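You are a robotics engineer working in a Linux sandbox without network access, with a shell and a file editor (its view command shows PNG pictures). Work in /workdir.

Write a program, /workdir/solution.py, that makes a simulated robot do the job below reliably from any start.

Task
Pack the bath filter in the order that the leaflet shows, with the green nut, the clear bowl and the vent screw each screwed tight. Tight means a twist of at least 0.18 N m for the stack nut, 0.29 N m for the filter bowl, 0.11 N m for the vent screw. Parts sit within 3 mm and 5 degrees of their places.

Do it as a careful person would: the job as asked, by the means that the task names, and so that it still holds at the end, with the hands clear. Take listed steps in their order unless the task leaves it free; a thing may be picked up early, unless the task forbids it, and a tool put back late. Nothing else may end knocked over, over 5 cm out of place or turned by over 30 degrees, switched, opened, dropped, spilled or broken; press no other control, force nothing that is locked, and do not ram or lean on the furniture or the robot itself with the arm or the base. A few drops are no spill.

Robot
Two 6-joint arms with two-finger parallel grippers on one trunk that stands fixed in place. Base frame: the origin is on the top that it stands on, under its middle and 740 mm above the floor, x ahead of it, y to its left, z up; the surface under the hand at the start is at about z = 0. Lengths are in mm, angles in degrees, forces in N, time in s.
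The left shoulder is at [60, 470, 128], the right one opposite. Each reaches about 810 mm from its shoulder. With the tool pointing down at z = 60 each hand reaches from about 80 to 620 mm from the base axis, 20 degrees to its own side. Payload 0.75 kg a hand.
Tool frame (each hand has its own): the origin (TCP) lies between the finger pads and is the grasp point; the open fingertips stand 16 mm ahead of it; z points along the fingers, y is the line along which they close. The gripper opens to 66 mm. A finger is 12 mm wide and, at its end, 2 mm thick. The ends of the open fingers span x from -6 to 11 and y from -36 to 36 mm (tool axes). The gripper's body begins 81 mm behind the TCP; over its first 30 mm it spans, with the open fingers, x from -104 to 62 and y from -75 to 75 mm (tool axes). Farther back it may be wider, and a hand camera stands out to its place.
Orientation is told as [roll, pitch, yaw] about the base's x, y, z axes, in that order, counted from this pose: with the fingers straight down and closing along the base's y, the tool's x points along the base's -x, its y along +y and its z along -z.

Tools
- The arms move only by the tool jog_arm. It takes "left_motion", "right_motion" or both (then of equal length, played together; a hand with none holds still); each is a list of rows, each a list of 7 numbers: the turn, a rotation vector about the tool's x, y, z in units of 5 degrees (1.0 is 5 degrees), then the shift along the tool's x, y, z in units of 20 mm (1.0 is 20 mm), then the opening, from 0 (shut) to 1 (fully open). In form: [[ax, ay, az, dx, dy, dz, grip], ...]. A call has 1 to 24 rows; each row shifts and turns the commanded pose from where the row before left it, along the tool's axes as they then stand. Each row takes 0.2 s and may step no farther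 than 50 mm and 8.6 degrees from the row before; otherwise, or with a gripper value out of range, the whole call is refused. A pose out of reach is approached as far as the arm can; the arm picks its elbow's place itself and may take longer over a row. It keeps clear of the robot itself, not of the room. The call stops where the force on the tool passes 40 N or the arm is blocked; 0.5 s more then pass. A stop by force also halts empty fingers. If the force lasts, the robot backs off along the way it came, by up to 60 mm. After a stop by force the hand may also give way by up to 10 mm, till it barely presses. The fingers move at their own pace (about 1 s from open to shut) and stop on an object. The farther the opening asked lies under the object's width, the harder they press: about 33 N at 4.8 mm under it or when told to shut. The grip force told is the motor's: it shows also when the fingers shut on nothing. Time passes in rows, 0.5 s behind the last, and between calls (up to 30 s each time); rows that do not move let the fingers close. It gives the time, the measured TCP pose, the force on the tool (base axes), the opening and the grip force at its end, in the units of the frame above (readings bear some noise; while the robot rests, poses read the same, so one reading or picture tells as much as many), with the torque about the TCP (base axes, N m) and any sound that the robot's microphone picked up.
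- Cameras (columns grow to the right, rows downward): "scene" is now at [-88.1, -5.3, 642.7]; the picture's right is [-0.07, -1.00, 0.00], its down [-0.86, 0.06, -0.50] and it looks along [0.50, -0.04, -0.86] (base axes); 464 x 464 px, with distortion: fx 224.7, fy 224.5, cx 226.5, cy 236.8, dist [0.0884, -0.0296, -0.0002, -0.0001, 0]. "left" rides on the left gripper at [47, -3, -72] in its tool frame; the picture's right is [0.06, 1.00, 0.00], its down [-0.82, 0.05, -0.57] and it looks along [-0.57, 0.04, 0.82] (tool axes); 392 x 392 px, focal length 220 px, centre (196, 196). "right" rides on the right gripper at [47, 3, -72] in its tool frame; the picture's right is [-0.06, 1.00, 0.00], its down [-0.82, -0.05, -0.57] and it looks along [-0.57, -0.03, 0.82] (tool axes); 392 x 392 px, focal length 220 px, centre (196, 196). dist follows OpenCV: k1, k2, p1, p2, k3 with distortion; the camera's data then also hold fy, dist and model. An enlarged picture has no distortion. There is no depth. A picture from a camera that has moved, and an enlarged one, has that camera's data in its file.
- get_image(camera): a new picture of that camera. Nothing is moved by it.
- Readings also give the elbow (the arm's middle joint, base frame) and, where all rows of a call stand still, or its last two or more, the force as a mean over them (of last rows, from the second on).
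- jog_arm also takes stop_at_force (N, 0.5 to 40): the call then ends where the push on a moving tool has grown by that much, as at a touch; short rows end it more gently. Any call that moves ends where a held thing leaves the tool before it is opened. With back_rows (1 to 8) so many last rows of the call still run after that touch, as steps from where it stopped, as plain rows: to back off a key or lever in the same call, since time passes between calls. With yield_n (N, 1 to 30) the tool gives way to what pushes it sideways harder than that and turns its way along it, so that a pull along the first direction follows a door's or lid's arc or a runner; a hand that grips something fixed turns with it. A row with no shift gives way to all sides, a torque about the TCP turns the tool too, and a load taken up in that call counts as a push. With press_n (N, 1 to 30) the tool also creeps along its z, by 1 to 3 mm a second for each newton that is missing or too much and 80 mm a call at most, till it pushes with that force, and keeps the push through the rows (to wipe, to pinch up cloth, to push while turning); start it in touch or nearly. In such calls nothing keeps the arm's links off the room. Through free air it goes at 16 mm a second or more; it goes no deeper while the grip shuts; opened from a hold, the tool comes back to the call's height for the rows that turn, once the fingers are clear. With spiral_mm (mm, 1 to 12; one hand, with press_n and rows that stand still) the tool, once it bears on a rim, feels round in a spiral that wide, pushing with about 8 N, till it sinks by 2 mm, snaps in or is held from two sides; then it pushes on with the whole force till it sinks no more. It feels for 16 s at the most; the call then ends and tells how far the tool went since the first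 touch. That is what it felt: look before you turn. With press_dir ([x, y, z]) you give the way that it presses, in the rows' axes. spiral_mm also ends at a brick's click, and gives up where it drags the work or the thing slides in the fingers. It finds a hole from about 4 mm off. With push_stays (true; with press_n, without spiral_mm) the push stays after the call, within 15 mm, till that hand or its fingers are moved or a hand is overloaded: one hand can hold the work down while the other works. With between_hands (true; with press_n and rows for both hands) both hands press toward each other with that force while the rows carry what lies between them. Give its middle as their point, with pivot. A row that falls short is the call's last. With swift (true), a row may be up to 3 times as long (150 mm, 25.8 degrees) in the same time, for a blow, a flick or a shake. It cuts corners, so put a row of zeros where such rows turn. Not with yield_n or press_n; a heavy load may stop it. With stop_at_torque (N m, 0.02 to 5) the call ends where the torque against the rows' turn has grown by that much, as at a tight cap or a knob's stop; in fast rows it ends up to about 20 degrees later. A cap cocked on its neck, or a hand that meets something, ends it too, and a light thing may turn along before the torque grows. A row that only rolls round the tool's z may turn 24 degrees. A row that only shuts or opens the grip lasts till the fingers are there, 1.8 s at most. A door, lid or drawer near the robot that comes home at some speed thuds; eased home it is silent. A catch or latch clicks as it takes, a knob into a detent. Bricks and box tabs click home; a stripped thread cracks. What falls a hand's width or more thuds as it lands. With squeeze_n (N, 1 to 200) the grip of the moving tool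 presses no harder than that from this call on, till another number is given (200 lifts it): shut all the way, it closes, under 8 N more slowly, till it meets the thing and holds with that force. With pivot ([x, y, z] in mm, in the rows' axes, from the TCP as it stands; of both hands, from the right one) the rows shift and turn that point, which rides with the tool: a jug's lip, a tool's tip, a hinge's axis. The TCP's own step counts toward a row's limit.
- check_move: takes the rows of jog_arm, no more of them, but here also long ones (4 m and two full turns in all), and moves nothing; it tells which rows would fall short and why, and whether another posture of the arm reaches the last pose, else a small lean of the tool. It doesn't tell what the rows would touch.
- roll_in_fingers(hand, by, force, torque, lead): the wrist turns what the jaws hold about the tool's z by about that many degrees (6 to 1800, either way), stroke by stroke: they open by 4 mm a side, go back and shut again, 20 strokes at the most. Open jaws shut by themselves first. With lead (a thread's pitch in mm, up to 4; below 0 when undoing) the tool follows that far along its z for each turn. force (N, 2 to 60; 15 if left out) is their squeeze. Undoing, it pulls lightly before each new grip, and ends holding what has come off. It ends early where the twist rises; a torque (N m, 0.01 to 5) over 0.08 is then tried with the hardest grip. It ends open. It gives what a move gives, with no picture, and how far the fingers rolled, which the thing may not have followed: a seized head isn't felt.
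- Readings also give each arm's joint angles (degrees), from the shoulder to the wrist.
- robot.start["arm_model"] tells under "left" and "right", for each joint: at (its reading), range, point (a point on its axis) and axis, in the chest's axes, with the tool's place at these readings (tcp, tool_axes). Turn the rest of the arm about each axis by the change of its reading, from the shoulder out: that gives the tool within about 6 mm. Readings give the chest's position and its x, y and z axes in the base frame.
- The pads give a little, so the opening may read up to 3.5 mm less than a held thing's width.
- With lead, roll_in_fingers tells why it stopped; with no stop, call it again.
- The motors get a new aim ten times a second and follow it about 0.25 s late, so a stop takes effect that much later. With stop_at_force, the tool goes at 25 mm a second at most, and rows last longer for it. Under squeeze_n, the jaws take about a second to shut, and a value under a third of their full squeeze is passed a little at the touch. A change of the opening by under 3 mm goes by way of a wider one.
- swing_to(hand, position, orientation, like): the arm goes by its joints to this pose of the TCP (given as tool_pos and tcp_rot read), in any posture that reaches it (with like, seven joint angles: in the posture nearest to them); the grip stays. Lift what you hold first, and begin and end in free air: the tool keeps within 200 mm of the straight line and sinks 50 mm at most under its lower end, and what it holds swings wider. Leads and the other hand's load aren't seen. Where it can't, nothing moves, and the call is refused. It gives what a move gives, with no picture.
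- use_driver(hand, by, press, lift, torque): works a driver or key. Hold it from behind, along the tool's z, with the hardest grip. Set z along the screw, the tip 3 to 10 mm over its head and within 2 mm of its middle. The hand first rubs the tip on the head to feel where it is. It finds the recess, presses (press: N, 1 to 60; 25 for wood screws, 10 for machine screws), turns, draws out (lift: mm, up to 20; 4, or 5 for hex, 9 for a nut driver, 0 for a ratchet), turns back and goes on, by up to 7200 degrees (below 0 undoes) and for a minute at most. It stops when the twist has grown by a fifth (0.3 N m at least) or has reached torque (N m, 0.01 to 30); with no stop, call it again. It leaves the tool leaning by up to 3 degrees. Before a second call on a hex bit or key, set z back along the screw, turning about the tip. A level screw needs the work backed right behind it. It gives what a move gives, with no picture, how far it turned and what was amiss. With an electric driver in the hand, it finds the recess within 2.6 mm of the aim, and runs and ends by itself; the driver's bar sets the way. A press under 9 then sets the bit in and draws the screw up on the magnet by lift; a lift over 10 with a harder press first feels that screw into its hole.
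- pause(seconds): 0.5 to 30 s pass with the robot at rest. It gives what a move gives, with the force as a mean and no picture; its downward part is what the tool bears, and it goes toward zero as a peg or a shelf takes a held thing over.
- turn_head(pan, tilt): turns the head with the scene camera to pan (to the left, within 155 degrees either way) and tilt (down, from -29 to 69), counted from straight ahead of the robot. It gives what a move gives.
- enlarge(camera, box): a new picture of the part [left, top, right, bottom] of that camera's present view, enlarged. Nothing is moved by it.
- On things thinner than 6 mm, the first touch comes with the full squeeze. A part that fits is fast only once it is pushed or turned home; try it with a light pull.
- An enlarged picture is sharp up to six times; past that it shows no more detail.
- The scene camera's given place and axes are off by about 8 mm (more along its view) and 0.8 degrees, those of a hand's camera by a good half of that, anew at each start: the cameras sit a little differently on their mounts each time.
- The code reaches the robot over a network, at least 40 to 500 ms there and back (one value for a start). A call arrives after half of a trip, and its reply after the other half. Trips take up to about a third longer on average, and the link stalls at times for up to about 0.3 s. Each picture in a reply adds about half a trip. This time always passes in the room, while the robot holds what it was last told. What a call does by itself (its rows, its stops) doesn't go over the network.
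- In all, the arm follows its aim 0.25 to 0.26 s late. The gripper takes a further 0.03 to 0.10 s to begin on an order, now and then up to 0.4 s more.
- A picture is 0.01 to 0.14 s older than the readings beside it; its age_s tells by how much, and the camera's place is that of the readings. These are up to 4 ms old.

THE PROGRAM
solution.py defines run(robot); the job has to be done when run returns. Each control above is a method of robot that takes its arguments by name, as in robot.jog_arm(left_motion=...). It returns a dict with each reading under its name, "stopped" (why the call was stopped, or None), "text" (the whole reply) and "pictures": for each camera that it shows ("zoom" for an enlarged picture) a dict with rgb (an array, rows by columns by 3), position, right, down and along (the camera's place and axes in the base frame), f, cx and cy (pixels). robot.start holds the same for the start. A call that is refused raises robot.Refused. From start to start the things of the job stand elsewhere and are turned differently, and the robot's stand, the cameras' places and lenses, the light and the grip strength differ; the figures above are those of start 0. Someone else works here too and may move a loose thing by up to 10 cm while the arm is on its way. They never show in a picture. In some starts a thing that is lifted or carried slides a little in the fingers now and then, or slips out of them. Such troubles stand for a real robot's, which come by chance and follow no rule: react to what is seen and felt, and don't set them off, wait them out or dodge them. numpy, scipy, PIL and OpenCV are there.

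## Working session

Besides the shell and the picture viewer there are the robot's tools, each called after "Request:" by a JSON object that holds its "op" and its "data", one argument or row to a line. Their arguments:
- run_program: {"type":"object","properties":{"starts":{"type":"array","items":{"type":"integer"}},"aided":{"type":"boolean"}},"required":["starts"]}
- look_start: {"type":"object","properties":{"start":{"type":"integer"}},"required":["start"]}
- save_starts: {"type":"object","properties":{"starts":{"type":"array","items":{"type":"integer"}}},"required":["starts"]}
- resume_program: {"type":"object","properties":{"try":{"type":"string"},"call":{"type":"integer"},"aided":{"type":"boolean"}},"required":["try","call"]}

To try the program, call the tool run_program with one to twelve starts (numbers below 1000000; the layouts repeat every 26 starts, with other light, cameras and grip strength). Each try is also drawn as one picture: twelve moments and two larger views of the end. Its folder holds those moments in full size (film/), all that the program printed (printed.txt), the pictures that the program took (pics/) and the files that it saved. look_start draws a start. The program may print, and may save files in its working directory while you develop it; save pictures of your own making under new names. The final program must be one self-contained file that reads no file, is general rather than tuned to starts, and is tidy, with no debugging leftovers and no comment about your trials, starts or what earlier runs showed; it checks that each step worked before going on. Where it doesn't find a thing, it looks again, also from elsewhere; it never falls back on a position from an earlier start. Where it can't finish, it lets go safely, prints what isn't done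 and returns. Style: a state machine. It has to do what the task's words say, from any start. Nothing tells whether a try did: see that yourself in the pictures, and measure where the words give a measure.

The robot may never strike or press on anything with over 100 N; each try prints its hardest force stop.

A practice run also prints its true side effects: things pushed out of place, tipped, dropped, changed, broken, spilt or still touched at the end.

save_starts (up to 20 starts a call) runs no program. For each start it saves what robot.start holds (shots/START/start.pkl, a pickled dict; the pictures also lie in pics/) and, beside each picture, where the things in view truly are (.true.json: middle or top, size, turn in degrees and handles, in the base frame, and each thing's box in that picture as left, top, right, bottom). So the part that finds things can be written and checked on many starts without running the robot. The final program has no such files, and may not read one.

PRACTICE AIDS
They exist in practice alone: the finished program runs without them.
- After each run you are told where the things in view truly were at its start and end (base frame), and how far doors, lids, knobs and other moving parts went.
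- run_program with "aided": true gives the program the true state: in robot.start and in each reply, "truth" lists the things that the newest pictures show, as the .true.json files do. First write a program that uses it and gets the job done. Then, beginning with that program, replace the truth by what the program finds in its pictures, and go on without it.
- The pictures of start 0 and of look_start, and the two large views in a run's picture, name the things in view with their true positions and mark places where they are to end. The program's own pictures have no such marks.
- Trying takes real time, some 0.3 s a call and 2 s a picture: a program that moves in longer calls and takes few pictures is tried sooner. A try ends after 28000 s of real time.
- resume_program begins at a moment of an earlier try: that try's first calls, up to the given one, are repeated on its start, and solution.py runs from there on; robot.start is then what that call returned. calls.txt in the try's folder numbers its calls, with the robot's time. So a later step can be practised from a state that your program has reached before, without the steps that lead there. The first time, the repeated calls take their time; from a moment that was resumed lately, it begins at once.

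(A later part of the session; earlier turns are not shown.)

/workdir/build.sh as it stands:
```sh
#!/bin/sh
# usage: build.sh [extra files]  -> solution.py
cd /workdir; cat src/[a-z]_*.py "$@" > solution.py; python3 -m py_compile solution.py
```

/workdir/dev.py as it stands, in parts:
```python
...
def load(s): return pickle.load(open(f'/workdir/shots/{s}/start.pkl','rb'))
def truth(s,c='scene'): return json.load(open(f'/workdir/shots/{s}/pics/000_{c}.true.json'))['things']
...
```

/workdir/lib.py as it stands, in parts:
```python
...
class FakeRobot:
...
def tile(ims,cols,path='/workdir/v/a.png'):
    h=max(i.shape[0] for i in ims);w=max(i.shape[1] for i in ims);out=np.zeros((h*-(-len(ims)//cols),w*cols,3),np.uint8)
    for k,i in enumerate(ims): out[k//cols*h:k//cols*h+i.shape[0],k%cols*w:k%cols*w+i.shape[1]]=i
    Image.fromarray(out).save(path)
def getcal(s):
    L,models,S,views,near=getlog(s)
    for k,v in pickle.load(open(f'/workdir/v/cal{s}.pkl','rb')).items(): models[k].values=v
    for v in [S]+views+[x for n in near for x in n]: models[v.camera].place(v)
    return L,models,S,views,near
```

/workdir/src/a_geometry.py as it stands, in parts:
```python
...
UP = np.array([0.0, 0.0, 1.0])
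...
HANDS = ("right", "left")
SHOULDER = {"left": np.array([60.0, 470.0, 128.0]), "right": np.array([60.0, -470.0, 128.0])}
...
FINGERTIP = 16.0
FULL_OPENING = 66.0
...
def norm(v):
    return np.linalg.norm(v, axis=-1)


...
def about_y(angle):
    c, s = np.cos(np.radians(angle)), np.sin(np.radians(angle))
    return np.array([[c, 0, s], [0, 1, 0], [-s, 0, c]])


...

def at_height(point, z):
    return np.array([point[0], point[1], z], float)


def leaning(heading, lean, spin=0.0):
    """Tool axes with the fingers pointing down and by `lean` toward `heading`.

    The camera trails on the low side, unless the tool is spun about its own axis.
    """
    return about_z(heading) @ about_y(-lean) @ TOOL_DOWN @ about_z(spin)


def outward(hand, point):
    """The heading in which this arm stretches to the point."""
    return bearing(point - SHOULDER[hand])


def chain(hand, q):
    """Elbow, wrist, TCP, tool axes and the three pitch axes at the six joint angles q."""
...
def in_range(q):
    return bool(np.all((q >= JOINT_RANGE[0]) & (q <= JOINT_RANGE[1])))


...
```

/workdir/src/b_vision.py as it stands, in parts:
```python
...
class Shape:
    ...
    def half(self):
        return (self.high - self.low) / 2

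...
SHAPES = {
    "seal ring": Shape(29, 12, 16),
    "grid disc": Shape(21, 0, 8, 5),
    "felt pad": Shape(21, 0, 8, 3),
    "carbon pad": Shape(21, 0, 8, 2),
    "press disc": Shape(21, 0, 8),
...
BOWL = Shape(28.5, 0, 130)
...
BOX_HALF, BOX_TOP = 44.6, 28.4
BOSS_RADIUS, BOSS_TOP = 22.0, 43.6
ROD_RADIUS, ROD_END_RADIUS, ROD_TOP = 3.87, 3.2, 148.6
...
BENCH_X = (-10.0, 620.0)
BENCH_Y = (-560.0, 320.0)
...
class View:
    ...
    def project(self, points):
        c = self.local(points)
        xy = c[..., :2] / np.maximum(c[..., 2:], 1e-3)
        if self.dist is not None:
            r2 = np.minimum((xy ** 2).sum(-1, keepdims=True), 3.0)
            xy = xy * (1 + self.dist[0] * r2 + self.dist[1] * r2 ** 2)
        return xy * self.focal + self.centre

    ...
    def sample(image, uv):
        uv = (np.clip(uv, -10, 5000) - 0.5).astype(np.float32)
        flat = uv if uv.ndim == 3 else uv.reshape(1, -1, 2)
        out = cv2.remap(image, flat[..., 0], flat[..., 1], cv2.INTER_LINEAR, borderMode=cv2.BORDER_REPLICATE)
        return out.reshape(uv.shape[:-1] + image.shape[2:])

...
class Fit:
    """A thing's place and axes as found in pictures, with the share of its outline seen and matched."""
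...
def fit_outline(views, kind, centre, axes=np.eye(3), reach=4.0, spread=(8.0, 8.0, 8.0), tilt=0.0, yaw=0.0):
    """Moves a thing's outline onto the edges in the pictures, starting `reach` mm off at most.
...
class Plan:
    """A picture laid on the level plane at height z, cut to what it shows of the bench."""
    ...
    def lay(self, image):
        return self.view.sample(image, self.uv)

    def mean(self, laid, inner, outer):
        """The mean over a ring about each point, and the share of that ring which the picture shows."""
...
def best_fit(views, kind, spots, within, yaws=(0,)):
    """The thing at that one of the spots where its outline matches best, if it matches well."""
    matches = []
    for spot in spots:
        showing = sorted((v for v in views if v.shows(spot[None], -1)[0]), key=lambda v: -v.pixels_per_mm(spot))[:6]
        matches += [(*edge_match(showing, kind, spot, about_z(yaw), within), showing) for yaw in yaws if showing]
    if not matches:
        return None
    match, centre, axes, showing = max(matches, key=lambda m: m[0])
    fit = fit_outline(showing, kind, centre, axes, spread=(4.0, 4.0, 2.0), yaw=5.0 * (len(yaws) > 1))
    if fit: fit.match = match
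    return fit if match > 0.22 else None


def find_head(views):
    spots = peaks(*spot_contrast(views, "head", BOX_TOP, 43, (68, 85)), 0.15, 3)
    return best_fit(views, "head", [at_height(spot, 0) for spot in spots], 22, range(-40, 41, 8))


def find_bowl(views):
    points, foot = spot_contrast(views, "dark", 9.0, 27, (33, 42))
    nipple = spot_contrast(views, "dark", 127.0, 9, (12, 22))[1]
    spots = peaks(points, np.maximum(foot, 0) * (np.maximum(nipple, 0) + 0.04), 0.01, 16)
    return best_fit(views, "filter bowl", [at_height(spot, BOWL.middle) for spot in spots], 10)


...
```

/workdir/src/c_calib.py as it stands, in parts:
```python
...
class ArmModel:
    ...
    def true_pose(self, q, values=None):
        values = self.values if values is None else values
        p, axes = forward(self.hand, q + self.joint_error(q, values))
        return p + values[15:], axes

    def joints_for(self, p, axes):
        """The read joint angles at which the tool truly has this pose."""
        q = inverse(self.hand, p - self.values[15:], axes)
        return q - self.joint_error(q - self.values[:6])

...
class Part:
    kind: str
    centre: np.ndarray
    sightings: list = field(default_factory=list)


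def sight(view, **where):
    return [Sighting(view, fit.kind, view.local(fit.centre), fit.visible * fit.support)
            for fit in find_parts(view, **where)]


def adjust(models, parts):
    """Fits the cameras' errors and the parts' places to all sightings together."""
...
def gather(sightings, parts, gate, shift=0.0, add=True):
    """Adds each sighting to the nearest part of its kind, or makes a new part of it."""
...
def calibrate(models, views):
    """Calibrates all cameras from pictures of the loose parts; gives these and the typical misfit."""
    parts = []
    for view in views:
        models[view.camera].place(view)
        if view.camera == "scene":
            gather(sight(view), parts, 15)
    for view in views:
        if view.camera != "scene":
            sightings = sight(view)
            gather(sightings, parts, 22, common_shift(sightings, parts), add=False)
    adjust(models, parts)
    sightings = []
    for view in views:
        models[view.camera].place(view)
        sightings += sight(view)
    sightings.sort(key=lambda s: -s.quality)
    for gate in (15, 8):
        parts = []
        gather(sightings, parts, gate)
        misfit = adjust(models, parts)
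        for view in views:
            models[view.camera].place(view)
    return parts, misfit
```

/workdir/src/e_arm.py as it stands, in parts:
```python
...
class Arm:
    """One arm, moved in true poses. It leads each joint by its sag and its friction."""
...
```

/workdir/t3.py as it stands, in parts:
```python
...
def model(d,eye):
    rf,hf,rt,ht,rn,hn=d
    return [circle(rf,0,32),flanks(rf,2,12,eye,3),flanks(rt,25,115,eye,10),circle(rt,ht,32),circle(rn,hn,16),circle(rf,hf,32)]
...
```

```bash
cd /workdir; python3 - <<'E'
s=open('src/b_vision.py').read()
s=s.replace('''    if fit: fit.match = match
    return fit if match > 0.22 else None''','''    return fit if fit and match > 0.2 and match * fit.support > 0.12 else None''')
open('src/b_vision.py','w').write(s)
E
cat > src/d_world.py <<'E'


# ---------------------------------------------------------------------------- what is in the way


def box_points(xs, ys, zs, spacing=11.0):
    """Points on the faces of a box."""
    axes = [np.linspace(a, b, int((b - a) / spacing) + 2) for a, b in (xs, ys, zs)]
    grid = np.stack(np.meshgrid(*axes), -1).reshape(-1, 3)
    return grid[((grid == grid.min(0)) | (grid == grid.max(0))).any(1)]


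# In the tool frame: the finger rail, the camera, the bracket opposite it, and the wrist.
HAND_BODY = np.vstack([box_points((-24, 29), (-75, 75), (-111, -81)),
                       [47, 0, -72] + box_points((-21, 21), (-21, 21), (-23, 0)) @ about_y(-35).T,
                       box_points((-120, -60), (-35, 35), (-135, -89), 18),
                       box_points((-35, 35), (-35, 35), (-225, -111), 28)])
FINGER_BODY = np.array([[x, y, z] for z in (16.5, 12, 6, 0, -10, -20, -32, -44, -56, -68)
                        for x in np.linspace(np.interp(z, (-60, -20, 16.5), (-28, -9, -6)),
                                             np.interp(z, (-60, -20, 16.5), (33, 15, 8.5)), 3)
                        for y in (0, np.interp(z, (-60, -20, 16.5), (26, 21, 2)))])


def hand_points(p, axes, opening):
    finger = FINGER_BODY + [0, opening / 2, 0]
    return p + np.vstack([finger, finger * [1, -1, 1], HAND_BODY]) @ axes.T


@dataclass(eq=False)
class Block:
    """An upright obstacle: a box with rounded corners, which may lean back along its x."""
    centre: np.ndarray
    top: float
    radius: float = 0.0
    half: tuple = (0.0, 0.0)
    axes: np.ndarray = field(default_factory=lambda: np.eye(3))
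    slant: float = 0.0

    def distance(self, points):
        local = (points - self.centre) @ self.axes
        x = np.maximum(np.abs(local[:, 0] - self.slant * points[:, 2]) - self.half[0], 0)
        aside = np.hypot(x, np.maximum(np.abs(local[:, 1]) - self.half[1], 0)) - self.radius
        above = points[:, 2] - self.top
        return np.where((aside > 0) & (above > 0), np.hypot(aside, above), np.maximum(aside, above))


def leaflet_blocks(view):
    """The leaflets that stand at the back of the bench, leaning away."""
    xs, ys = np.arange(380, 720, 3.0), np.arange(-600, 600, 6.0)
    grid = np.stack(np.meshgrid(xs, ys, [0.0], indexing="ij"), -1)[:, :, 0]
    white = view.sample(view.colour, view.project(grid)).mean(2) > 1.1
    sheet = ndimage.binary_fill_holes(ndimage.binary_closing(np.pad(white, 4, "edge"), np.ones((3, 3)))[4:-4, 4:-4])
    labels = ndimage.label(sheet)[0]
    blocks = []
    for label, (rows, columns) in enumerate(ndimage.find_objects(labels), 1):
        if rows.stop == len(xs) and rows.stop - rows.start > 20:
            fronts = xs[(labels[:, columns] == label).argmax(0)]
            front = np.median(np.sort(fronts)[:len(fronts) // 2 + 1]) - 4
            sides = ys[columns][fronts < front + 45][[0, -1]]
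            blocks.append(Block(np.array([front + 100, sides.mean(), 0]), 290, 2, (98, np.ptp(sides) / 2 + 8), slant=0.5))
    return blocks


def clutter_map(views):
    """Where on the bench the pictures agree that something lies."""
    votes = seen = None
    for view in views:
        plan = Plan(view, 6.0)
        if votes is None:
            votes, seen = np.zeros((2,) + plan.points.shape[:2])
        r, g, b = np.moveaxis(plan.lay(view.colour), 2, 0)
        light = (r + g + b) / 3
        votes[plan.cut] += plan.valid * ((light > 1.2) | (light < 0.5) | (np.abs(r - b) > 0.17 * light))
        seen[plan.cut] += plan.valid
    return plan.points, ndimage.binary_opening(votes >= 0.7 * seen, np.ones((2, 2)))


class World:
    """The head, the loose parts and everything else that a hand has to keep clear of."""

    CLUTTER_TOP = 15.0

    def __init__(self, head, leaflets):
        self.head, self.leaflets = head, leaflets
        self.parts = []
        self.filter = [Block(head.centre, ROD_TOP + 1, ROD_RADIUS)]
        self.clutter = None

    def map_clutter(self, views):
        """Notes what lies on the bench besides the head and the parts."""
        points, taken = clutter_map(views)
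        for block in self.fixed()[:4] + [part.block() for part in self.parts if part.kind != "seal ring"]:
            taken &= block.distance(at_floor(points.reshape(-1, 3))).reshape(taken.shape) > 7
        self.clutter = (ndimage.distance_transform_edt(~taken) - 0.5) * Plan.CELL

    def fixed(self):
        centre, axes = self.head.centre, self.head.axes
        return [Block(centre, BOX_TOP + 2, 1, (44, 44), axes), Block(centre, 9, 1, (12, 68), axes),
                *(Block(centre + axes @ [55, y, 0], 23, 7, (9, 0), axes) for y in (-23, 23)),
                Block(centre, BOSS_TOP + 1, BOSS_RADIUS), *self.filter, *self.leaflets,
                Block(np.zeros(3), 60, 46), Block(np.zeros(3), 650, 26),
                *(Block(at_height(shoulder, 0), top, radius) for shoulder in SHOULDER.values()
                  for top, radius in ((12, 104), (80, 74), (170, 58)))]

    def clearance(self, points, but=None, clutter=True, far=40.0):
        """The least distance of the points from any obstacle, up to `far`."""
        low, high = points.min(0), points.max(0)
        middle, size = (low + high)[None] / 2, norm(high - low) / 2
        blocks = self.fixed() + [part.block() for part in self.parts if part is not but]
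        least = min([far] + [block.distance(points).min() for block in blocks
                             if block.top + far > low[2] and block.distance(middle)[0] < 1.2 * size + far])
        if clutter and self.clutter is not None and low[2] < self.CLUTTER_TOP + far:
            cells = (points[:, :2] - [BENCH_X[0], BENCH_Y[0]]) / Plan.CELL
            aside = ndimage.map_coordinates(self.clutter, cells.T, order=1, mode="nearest")
            least = min(least, np.maximum(aside, points[:, 2] - self.CLUTTER_TOP).min())
        return least

    def arm_clearance(self, arm, q, opening, load=None, **options):
        """The clearance of an arm at these read joint angles; `load` are points of a held part in the tool frame."""
        p, axes = arm.model.true_pose(q)
        elbow, wrist = chain(arm.hand, q)[:2]
        points = hand_points(p, axes, opening)
        body_height = points[2 * len(FINGER_BODY):, 2].min()
        if load is not None:
            points = np.vstack([points, p + load @ axes.T])
        forearm = np.linspace(elbow, wrist, 12)
        return min(self.clearance(points, **options), body_height, self.clearance(forearm, far=75.0) - 35)
E
python3 - <<'E'
s=open('/workdir/src/a_geometry.py').read()
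s=s.replace('''def at_height(point, z):
    return np.array([point[0], point[1], z], float)
''','''def at_height(points, z):
    return np.asarray(points) * [1, 1, 0] + z * UP
''')
open('/workdir/src/a_geometry.py','w').write(s)
s=open('/workdir/src/d_world.py').read()
s=s.replace("at_floor(points.reshape(-1, 3))","at_height(points.reshape(-1, 3), 0)")
open('/workdir/src/d_world.py','w').write(s)
s=open('/workdir/src/c_calib.py').read()
s=s.replace('''    sightings: list = field(default_factory=list)
''','''    sightings: list = field(default_factory=list)

    @property
    def shape(self):
        return SHAPES.get(self.kind, BOWL)

    def block(self):
        return Block(at_height(self.centre, 0), self.centre[2] + self.shape.half, self.shape.radius)
''')
s=s.replace('''    return parts, misfit''','''    return best_parts(parts), np.median(misfit)


def best_parts(parts):
    """Of each kind, as many of the best seen as the job has."""
    ranked = sorted(parts, key=lambda part: -sum(s.quality ** 4 for s in part.sightings))
    return [part for kind, shape in SHAPES.items() for part in [p for p in ranked if p.kind == kind][:shape.count]]''')
open('/workdir/src/c_calib.py','w').write(s)
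E
cat > t6.py <<'E'
exec(open('lib.py').read())
import dev
ims=[]
for s in (0,1,3,8,11,12):
    L,models,S,views,near=getcal(s);V=views+[n[0] for n in near]
    h=find_head(views[:6]);h=fit_outline(V,'head',at_height(h.centre,0),h.axes,5,(4,4,0),yaw=2)
    W=World(h,leaflet_blocks(S));parts=[]
    gather(sorted([x for v in V for x in sight(v)],key=lambda x:-x.quality),parts,8);W.parts=best_parts(parts)+[Part('filter bowl',find_bowl(V).centre)]
    t=time.time();W.map_clutter(V);print(s,time.time()-t,[(b.centre[0]-100,b.centre[1]-b.half[1],b.centre[1]+b.half[1]) for b in W.leaflets])
    pl=Plan(S,0.);g=pl.points.astype(float);im=np.clip(S.sample(S.colour,S.project(g))*150,0,255).astype(np.uint8)
    im[W.clutter<0]=(255,0,0)
    for b in W.fixed()+[p.block() for p in W.parts]:
        d=b.distance(g.reshape(-1,3)).reshape(g.shape[:2]);im[(d>0)&(d<2.5)]=(0,255,0)
    ims.append(cv2.resize(im[::-1,::-1],None,fx=1.7,fy=1.7))
tile(ims,3)
E
./build.sh; python3 t6.py
```

```text
0 0.696138858795166 [(np.float64(538.0), np.float64(-194.0), np.float64(134.0)), (np.float64(541.0), np.float64(316.0), np.float64(602.0))]
1 0.5036091804504395 [(np.float64(487.0), np.float64(-386.0), np.float64(68.0)), (np.float64(481.0), np.float64(220.0), np.float64(578.0))]
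3 0.5984442234039307 [(np.float64(490.0), np.float64(-224.0), np.float64(230.0)), (np.float64(484.0), np.float64(376.0), np.float64(602.0))]
8 0.5799367427825928 [(np.float64(541.0), np.float64(376.0), np.float64(602.0)), (np.float64(547.0), np.float64(-224.0), np.float64(230.0))]
11 0.5918014049530029 [(np.float64(541.0), np.float64(-284.0), np.float64(170.0)), (np.float64(541.0), np.float64(316.0), np.float64(602.0))]
12 0.6208493709564209 [(np.float64(475.0), np.float64(-182.0), np.float64(254.0)), (np.float64(478.0), np.float64(376.0), np.float64(602.0))]
```

View /workdir/v/a.png

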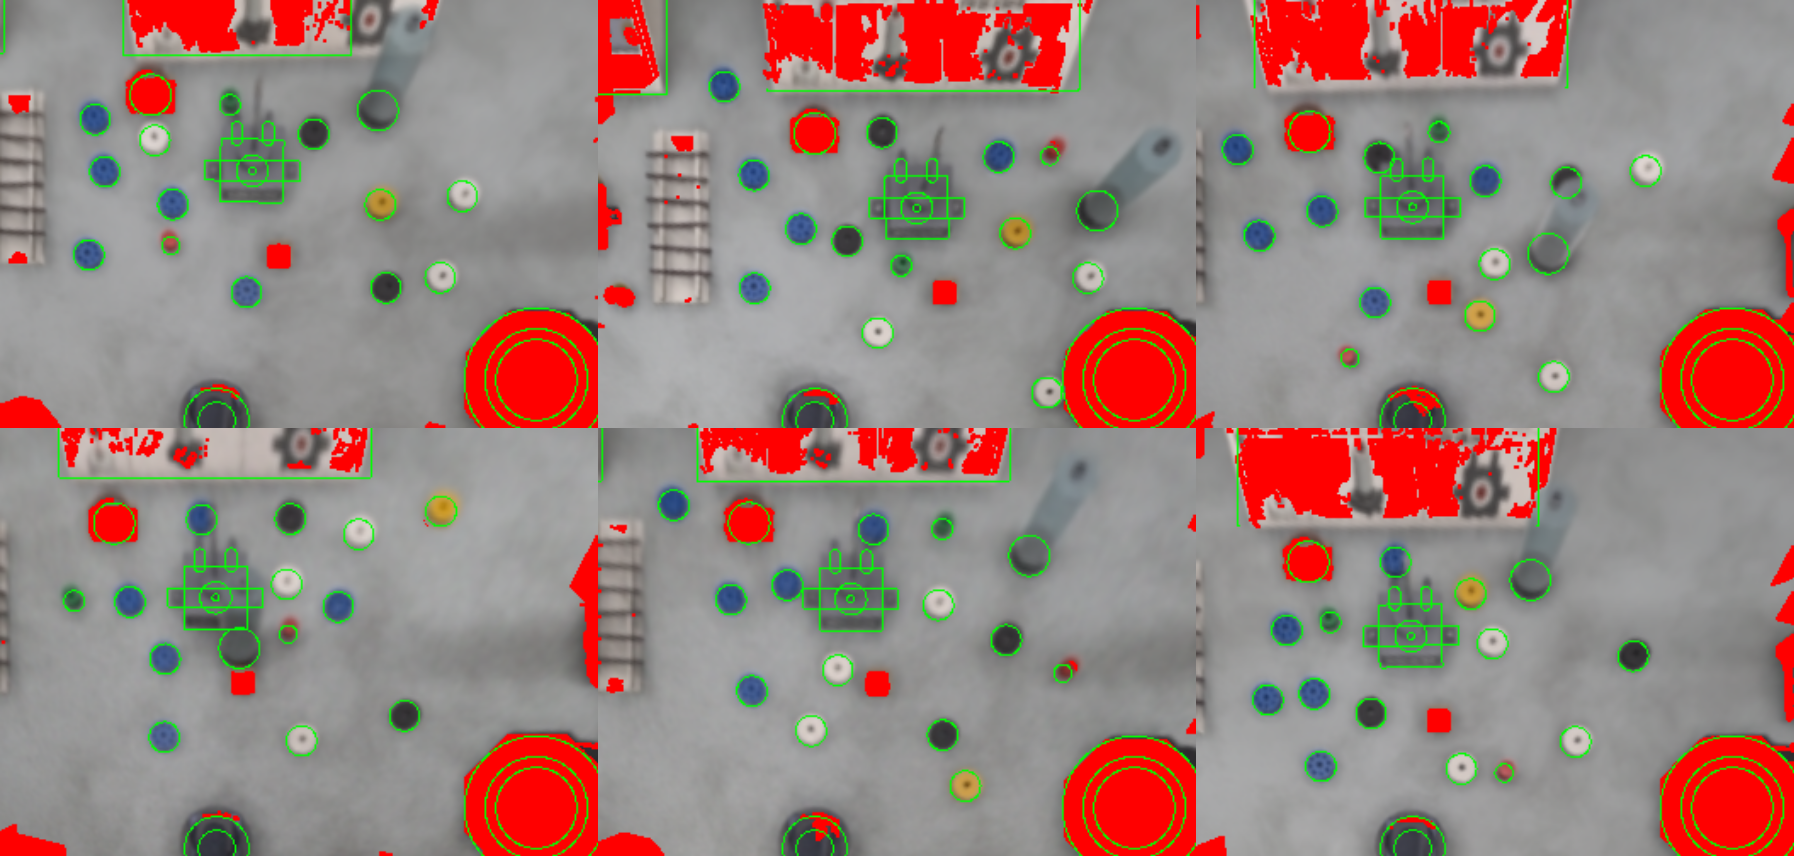

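```bash
cd /workdir; python3 - <<'E'
s=open('src/d_world.py').read()
a=s.index('def leaflet_blocks');b=s.index('def clutter_map')
s=s[:a]+'''def paper(colour):
    """Where a picture has the warm white of card and paper."""
    r, g, b = np.moveaxis(colour, -1, 0)
    return (g > 1.2) | ((g > 1.05) & (r - b > 0.045))


def leaflet_blocks(view):
    """The leaflets that stand in a row at the back of the bench, leaning away."""
    xs, ys, zs = np.arange(400, 660, 3.0), np.arange(-600, 600, 6.0), np.arange(10, 150, 4.0)
    floor = np.stack(np.meshgrid(xs, ys, [0.0], indexing="ij"), -1)[:, :, 0]
    white = paper(view.sample(view.colour, view.project(floor))).mean(1)
    front = xs[ndimage.gaussian_filter1d(white, 2.0, order=1).argmax()] - 3
    sheet = np.stack(np.broadcast_arrays(front + LEAFLET_SLANT * zs[:, None], ys, zs[:, None]), -1)
    columns = ndimage.binary_closing(paper(view.sample(view.colour, view.project(sheet))).mean(0) > 0.15, np.ones(7))
    runs = [ys[run] for run in ndimage.find_objects(ndimage.label(columns)[0])]
    return [Block(np.array([front + 100, run.mean(), 0]), 285, 2, (98, np.ptp(run) / 2 + 6), slant=LEAFLET_SLANT - 0.03)
            for run in runs if len(run) > 12]


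'''+s[b:]
s=s.replace('''        r, g, b = np.moveaxis(plan.lay(view.colour), 2, 0)
        light = (r + g + b) / 3
        votes[plan.cut] += plan.valid * ((light > 1.2) | (light < 0.5) | (np.abs(r - b) > 0.17 * light))''','''        colour = plan.lay(view.colour)
        r, g, b = np.moveaxis(colour, 2, 0)
        votes[plan.cut] += plan.valid * (paper(colour) | (g < 0.5) | (np.abs(r - b) > 0.17 * g))''').replace("votes >= 0.7 * seen","votes >= 0.55 * seen")
s=s.replace('''

def box_points''','''
LEAFLET_SLANT = 0.54


def box_points''',1)
open('src/d_world.py','w').write(s)
E
cat > src/f_plan.py <<'E'


# ---------------------------------------------------------------------------- planning

STACK = ("grid disc", "felt pad", "grid disc", "carbon pad", "grid disc", "felt pad",
         "grid disc", "carbon pad", "grid disc", "felt pad", "press disc")
LEAFLET_ORDER = ("seal ring", *STACK, "stack nut", "filter bowl", "vent screw")

# A hand that leans this much lets the rod pass between its finger rail and its bracket.
THREADING_LEAN = 24.0
HOVER_GAP = 22.0
LOOK_HEIGHT = 45.0


@dataclass
class Hold:
    """How a hand holds an upright part: its attitude, and the part's middle in the tool frame."""
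    arm: Arm
    lean: float
    spin: float
    seat: np.ndarray
    opening: float

    def pose(self, centre, heading):
        axes = leaning(heading, self.lean, self.spin)
        return centre - axes @ self.seat, axes

    def joints(self, centre, heading):
        return self.arm.model.joints_for(*self.pose(centre, heading))


def fingertip_hold(arm, part, lean, spin, gap):
    """The hold in which the fingertips reach down the part's side almost to its lower edge."""
    axes = leaning(0, lean, spin)
    corners = np.array([[-6, 0, FINGERTIP], [8.4, 0, FINGERTIP + 0.5]]) @ axes.T
    lowest = corners[:, 2].min()
    pinch = axes @ [2.0, 0, FINGERTIP - 2]
    depth = {"filter bowl": 32.0, "vent screw": 13.0}.get(part.kind, 2 * part.shape.half - 1.0)
    if part.kind == "seal ring" and part.centre[2] > 8:
        depth = 5.0
    if part.kind == "filter bowl":
        pinch = axes @ [1.0, 0, FINGERTIP - 10]
    middle = at_height(pinch, lowest + depth - part.shape.half)
    return Hold(arm, lean, spin, middle @ axes, min(2 * (part.shape.radius + gap), FULL_OPENING))


def headings_about(hand, point, step=10):
    """Headings, beginning with the one in which the arm stretches to the point."""
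    return [(outward(hand, point) + side * off, off) for off in range(0, 181, step) for side in ((1, -1) if off % 180 else (1,))]


def best_heading(world, hold, centre, heights, enough, **options):
    """The heading that leaves most room with the part's middle at these heights over `centre`."""
    best = -np.inf, None
    for heading, off in headings_about(hold.arm.hand, centre):
        bonus = -off / 60
        if best[0] >= enough + bonus:
            break
        joints = [hold.joints(centre + height * UP, heading) for height in heights]
        if all(in_range(q) for q in joints):
            room = min(world.arm_clearance(hold.arm, q, hold.opening, **options) for q in joints)
            if min(room, enough) + bonus > best[0]:
                best = min(room, enough) + bonus, heading
    return best
E
cat > t7.py <<'E'
exec(open('lib.py').read())
import dev
for s in map(int,sys.argv[1:]):
    st=dev.load(s);arms={h:Arm(FakeRobot(st),h) for h in HANDS}
    T={}
    for c in ('scene','left','right'):
        for x in dev.truth(s,c):
            if x['name'] in LEAFLET_ORDER: T[tuple(x['centre'])]=x['name']
    ring=[k for k,v in T.items() if v=='seal ring']
    if not ring: print(s,'no ring');continue
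    c=at_height(np.array(ring[0])+[-110,-150,0],0)
    W=World(Fit('head',c,np.eye(3),1,1),[Block(c+[275,0,0],285,2,(98,220),slant=.5),Block(c+[275,570,0],285,2,(98,200),slant=.5)])
    W.parts=[Part(v,at_height(k,SHAPES.get(v,BOWL).middle)) for k,v in T.items()];out=[];t=time.time()
    for p in W.parts:
        if p.kind not in STACK: continue
        r=[]
        for h,a in arms.items():
            hold=fingertip_hold(a,p,24,0,6);ins=in_range(hold.joints(c+[0,0,ROD_TOP+26],outward(h,c)))
            sc,hd=best_heading(W,hold,p.centre,(0,20,45),9,but=p);r.append((sc if ins else -99,sc,h,hd))
        b=max(r,key=lambda x:x[0])
        if b[0]<4:
            alt=[(round(best_heading(W,fingertip_hold(a,p,l,sp,5),p.centre,(0,20,45),9,but=p)[0],1),h[0],l,sp) for h,a in arms.items() for l,sp in ((24,0),(0,0),(20,180),(15,90),(15,-90))]
            out.append((p.kind[:4],p.centre[:2].tolist(),round(float(b[0]),1),[(float(x[0]),)+x[1:] for x in sorted(alt)[-2:]]))
    print(s,c[:2],len(W.parts),round(time.time()-t,1),out,flush=True)
E
./build.sh; python3 t6.py >v/o3; (python3 t7.py $(seq 0 12) > v/o1 2>&1 & python3 t7.py $(seq 13 25) > v/o2 2>&1; wait; cat v/o1 v/o2)
```

```text
0 [365. -50.] 15 0.4 []
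1 [ 315. -150.] 15 1.4 [('grid', [494.0, 132.0], -99.0, [(9.0, 'l', 15, 90), (9.0, 'l', 24, 0)]), ('felt', [44.0, -340.0], -2.3, [(6.3, 'r', 15, 90), (6.4, 'r', 20, 180)])]
2 [365. -50.] 15 0.3 []
3 [315.   0.] 15 0.5 []
4 [315.   0.] 15 0.3 []
5 [365. -50.] 15 1.4 [('carb', [399.0, -138.0], 1.5, [(8.5, 'r', 15, 90), (9.0, 'r', 15, -90)])]
6 [365.   0.] 15 0.4 []
7 [365. -50.] 15 0.3 []
8 [365.   0.] 15 0.4 []
9 [365. -50.] 15 0.4 []
10 [365. -50.] 15 0.3 []
11 [365. -50.] 15 0.4 []
12 [315.   0.] 15 0.5 []
13 [365. -50.] 15 0.2 []
14 [315.   0.] 15 0.3 []
15 [365. -50.] 15 0.3 []
16 [ 315. -150.] 15 0.8 []
17 [365. -50.] 15 0.4 []
18 [365. -50.] 15 0.3 []
19 [ 365. -150.] 15 1.2 [('grid', [458.0, -106.0], 2.2, [(7.8, 'r', 15, -90), (9.0, 'r', 0, 0)])]
20 [ 365. -100.] 15 2.0 [('grid', [382.0, 136.0], -99.0, [(9.0, 'l', 15, 90), (9.0, 'l', 24, 0)]), ('carb', [292.0, -97.0], 3.6, [(8.8, 'l', 15, -90), (8.8, 'l', 15, 90)]), ('grid', [260.0, 181.0], -99.0, [(9.0, 'l', 15, 90), (9.0, 'l', 24, 0)])]
21 [ 365. -150.] 15 0.3 []
22 [365. -50.] 15 0.3 []
23 [365.   0.] 15 0.2 []
24 [365. -50.] 15 0.4 []
25 [365. -50.] 15 0.6 []
```

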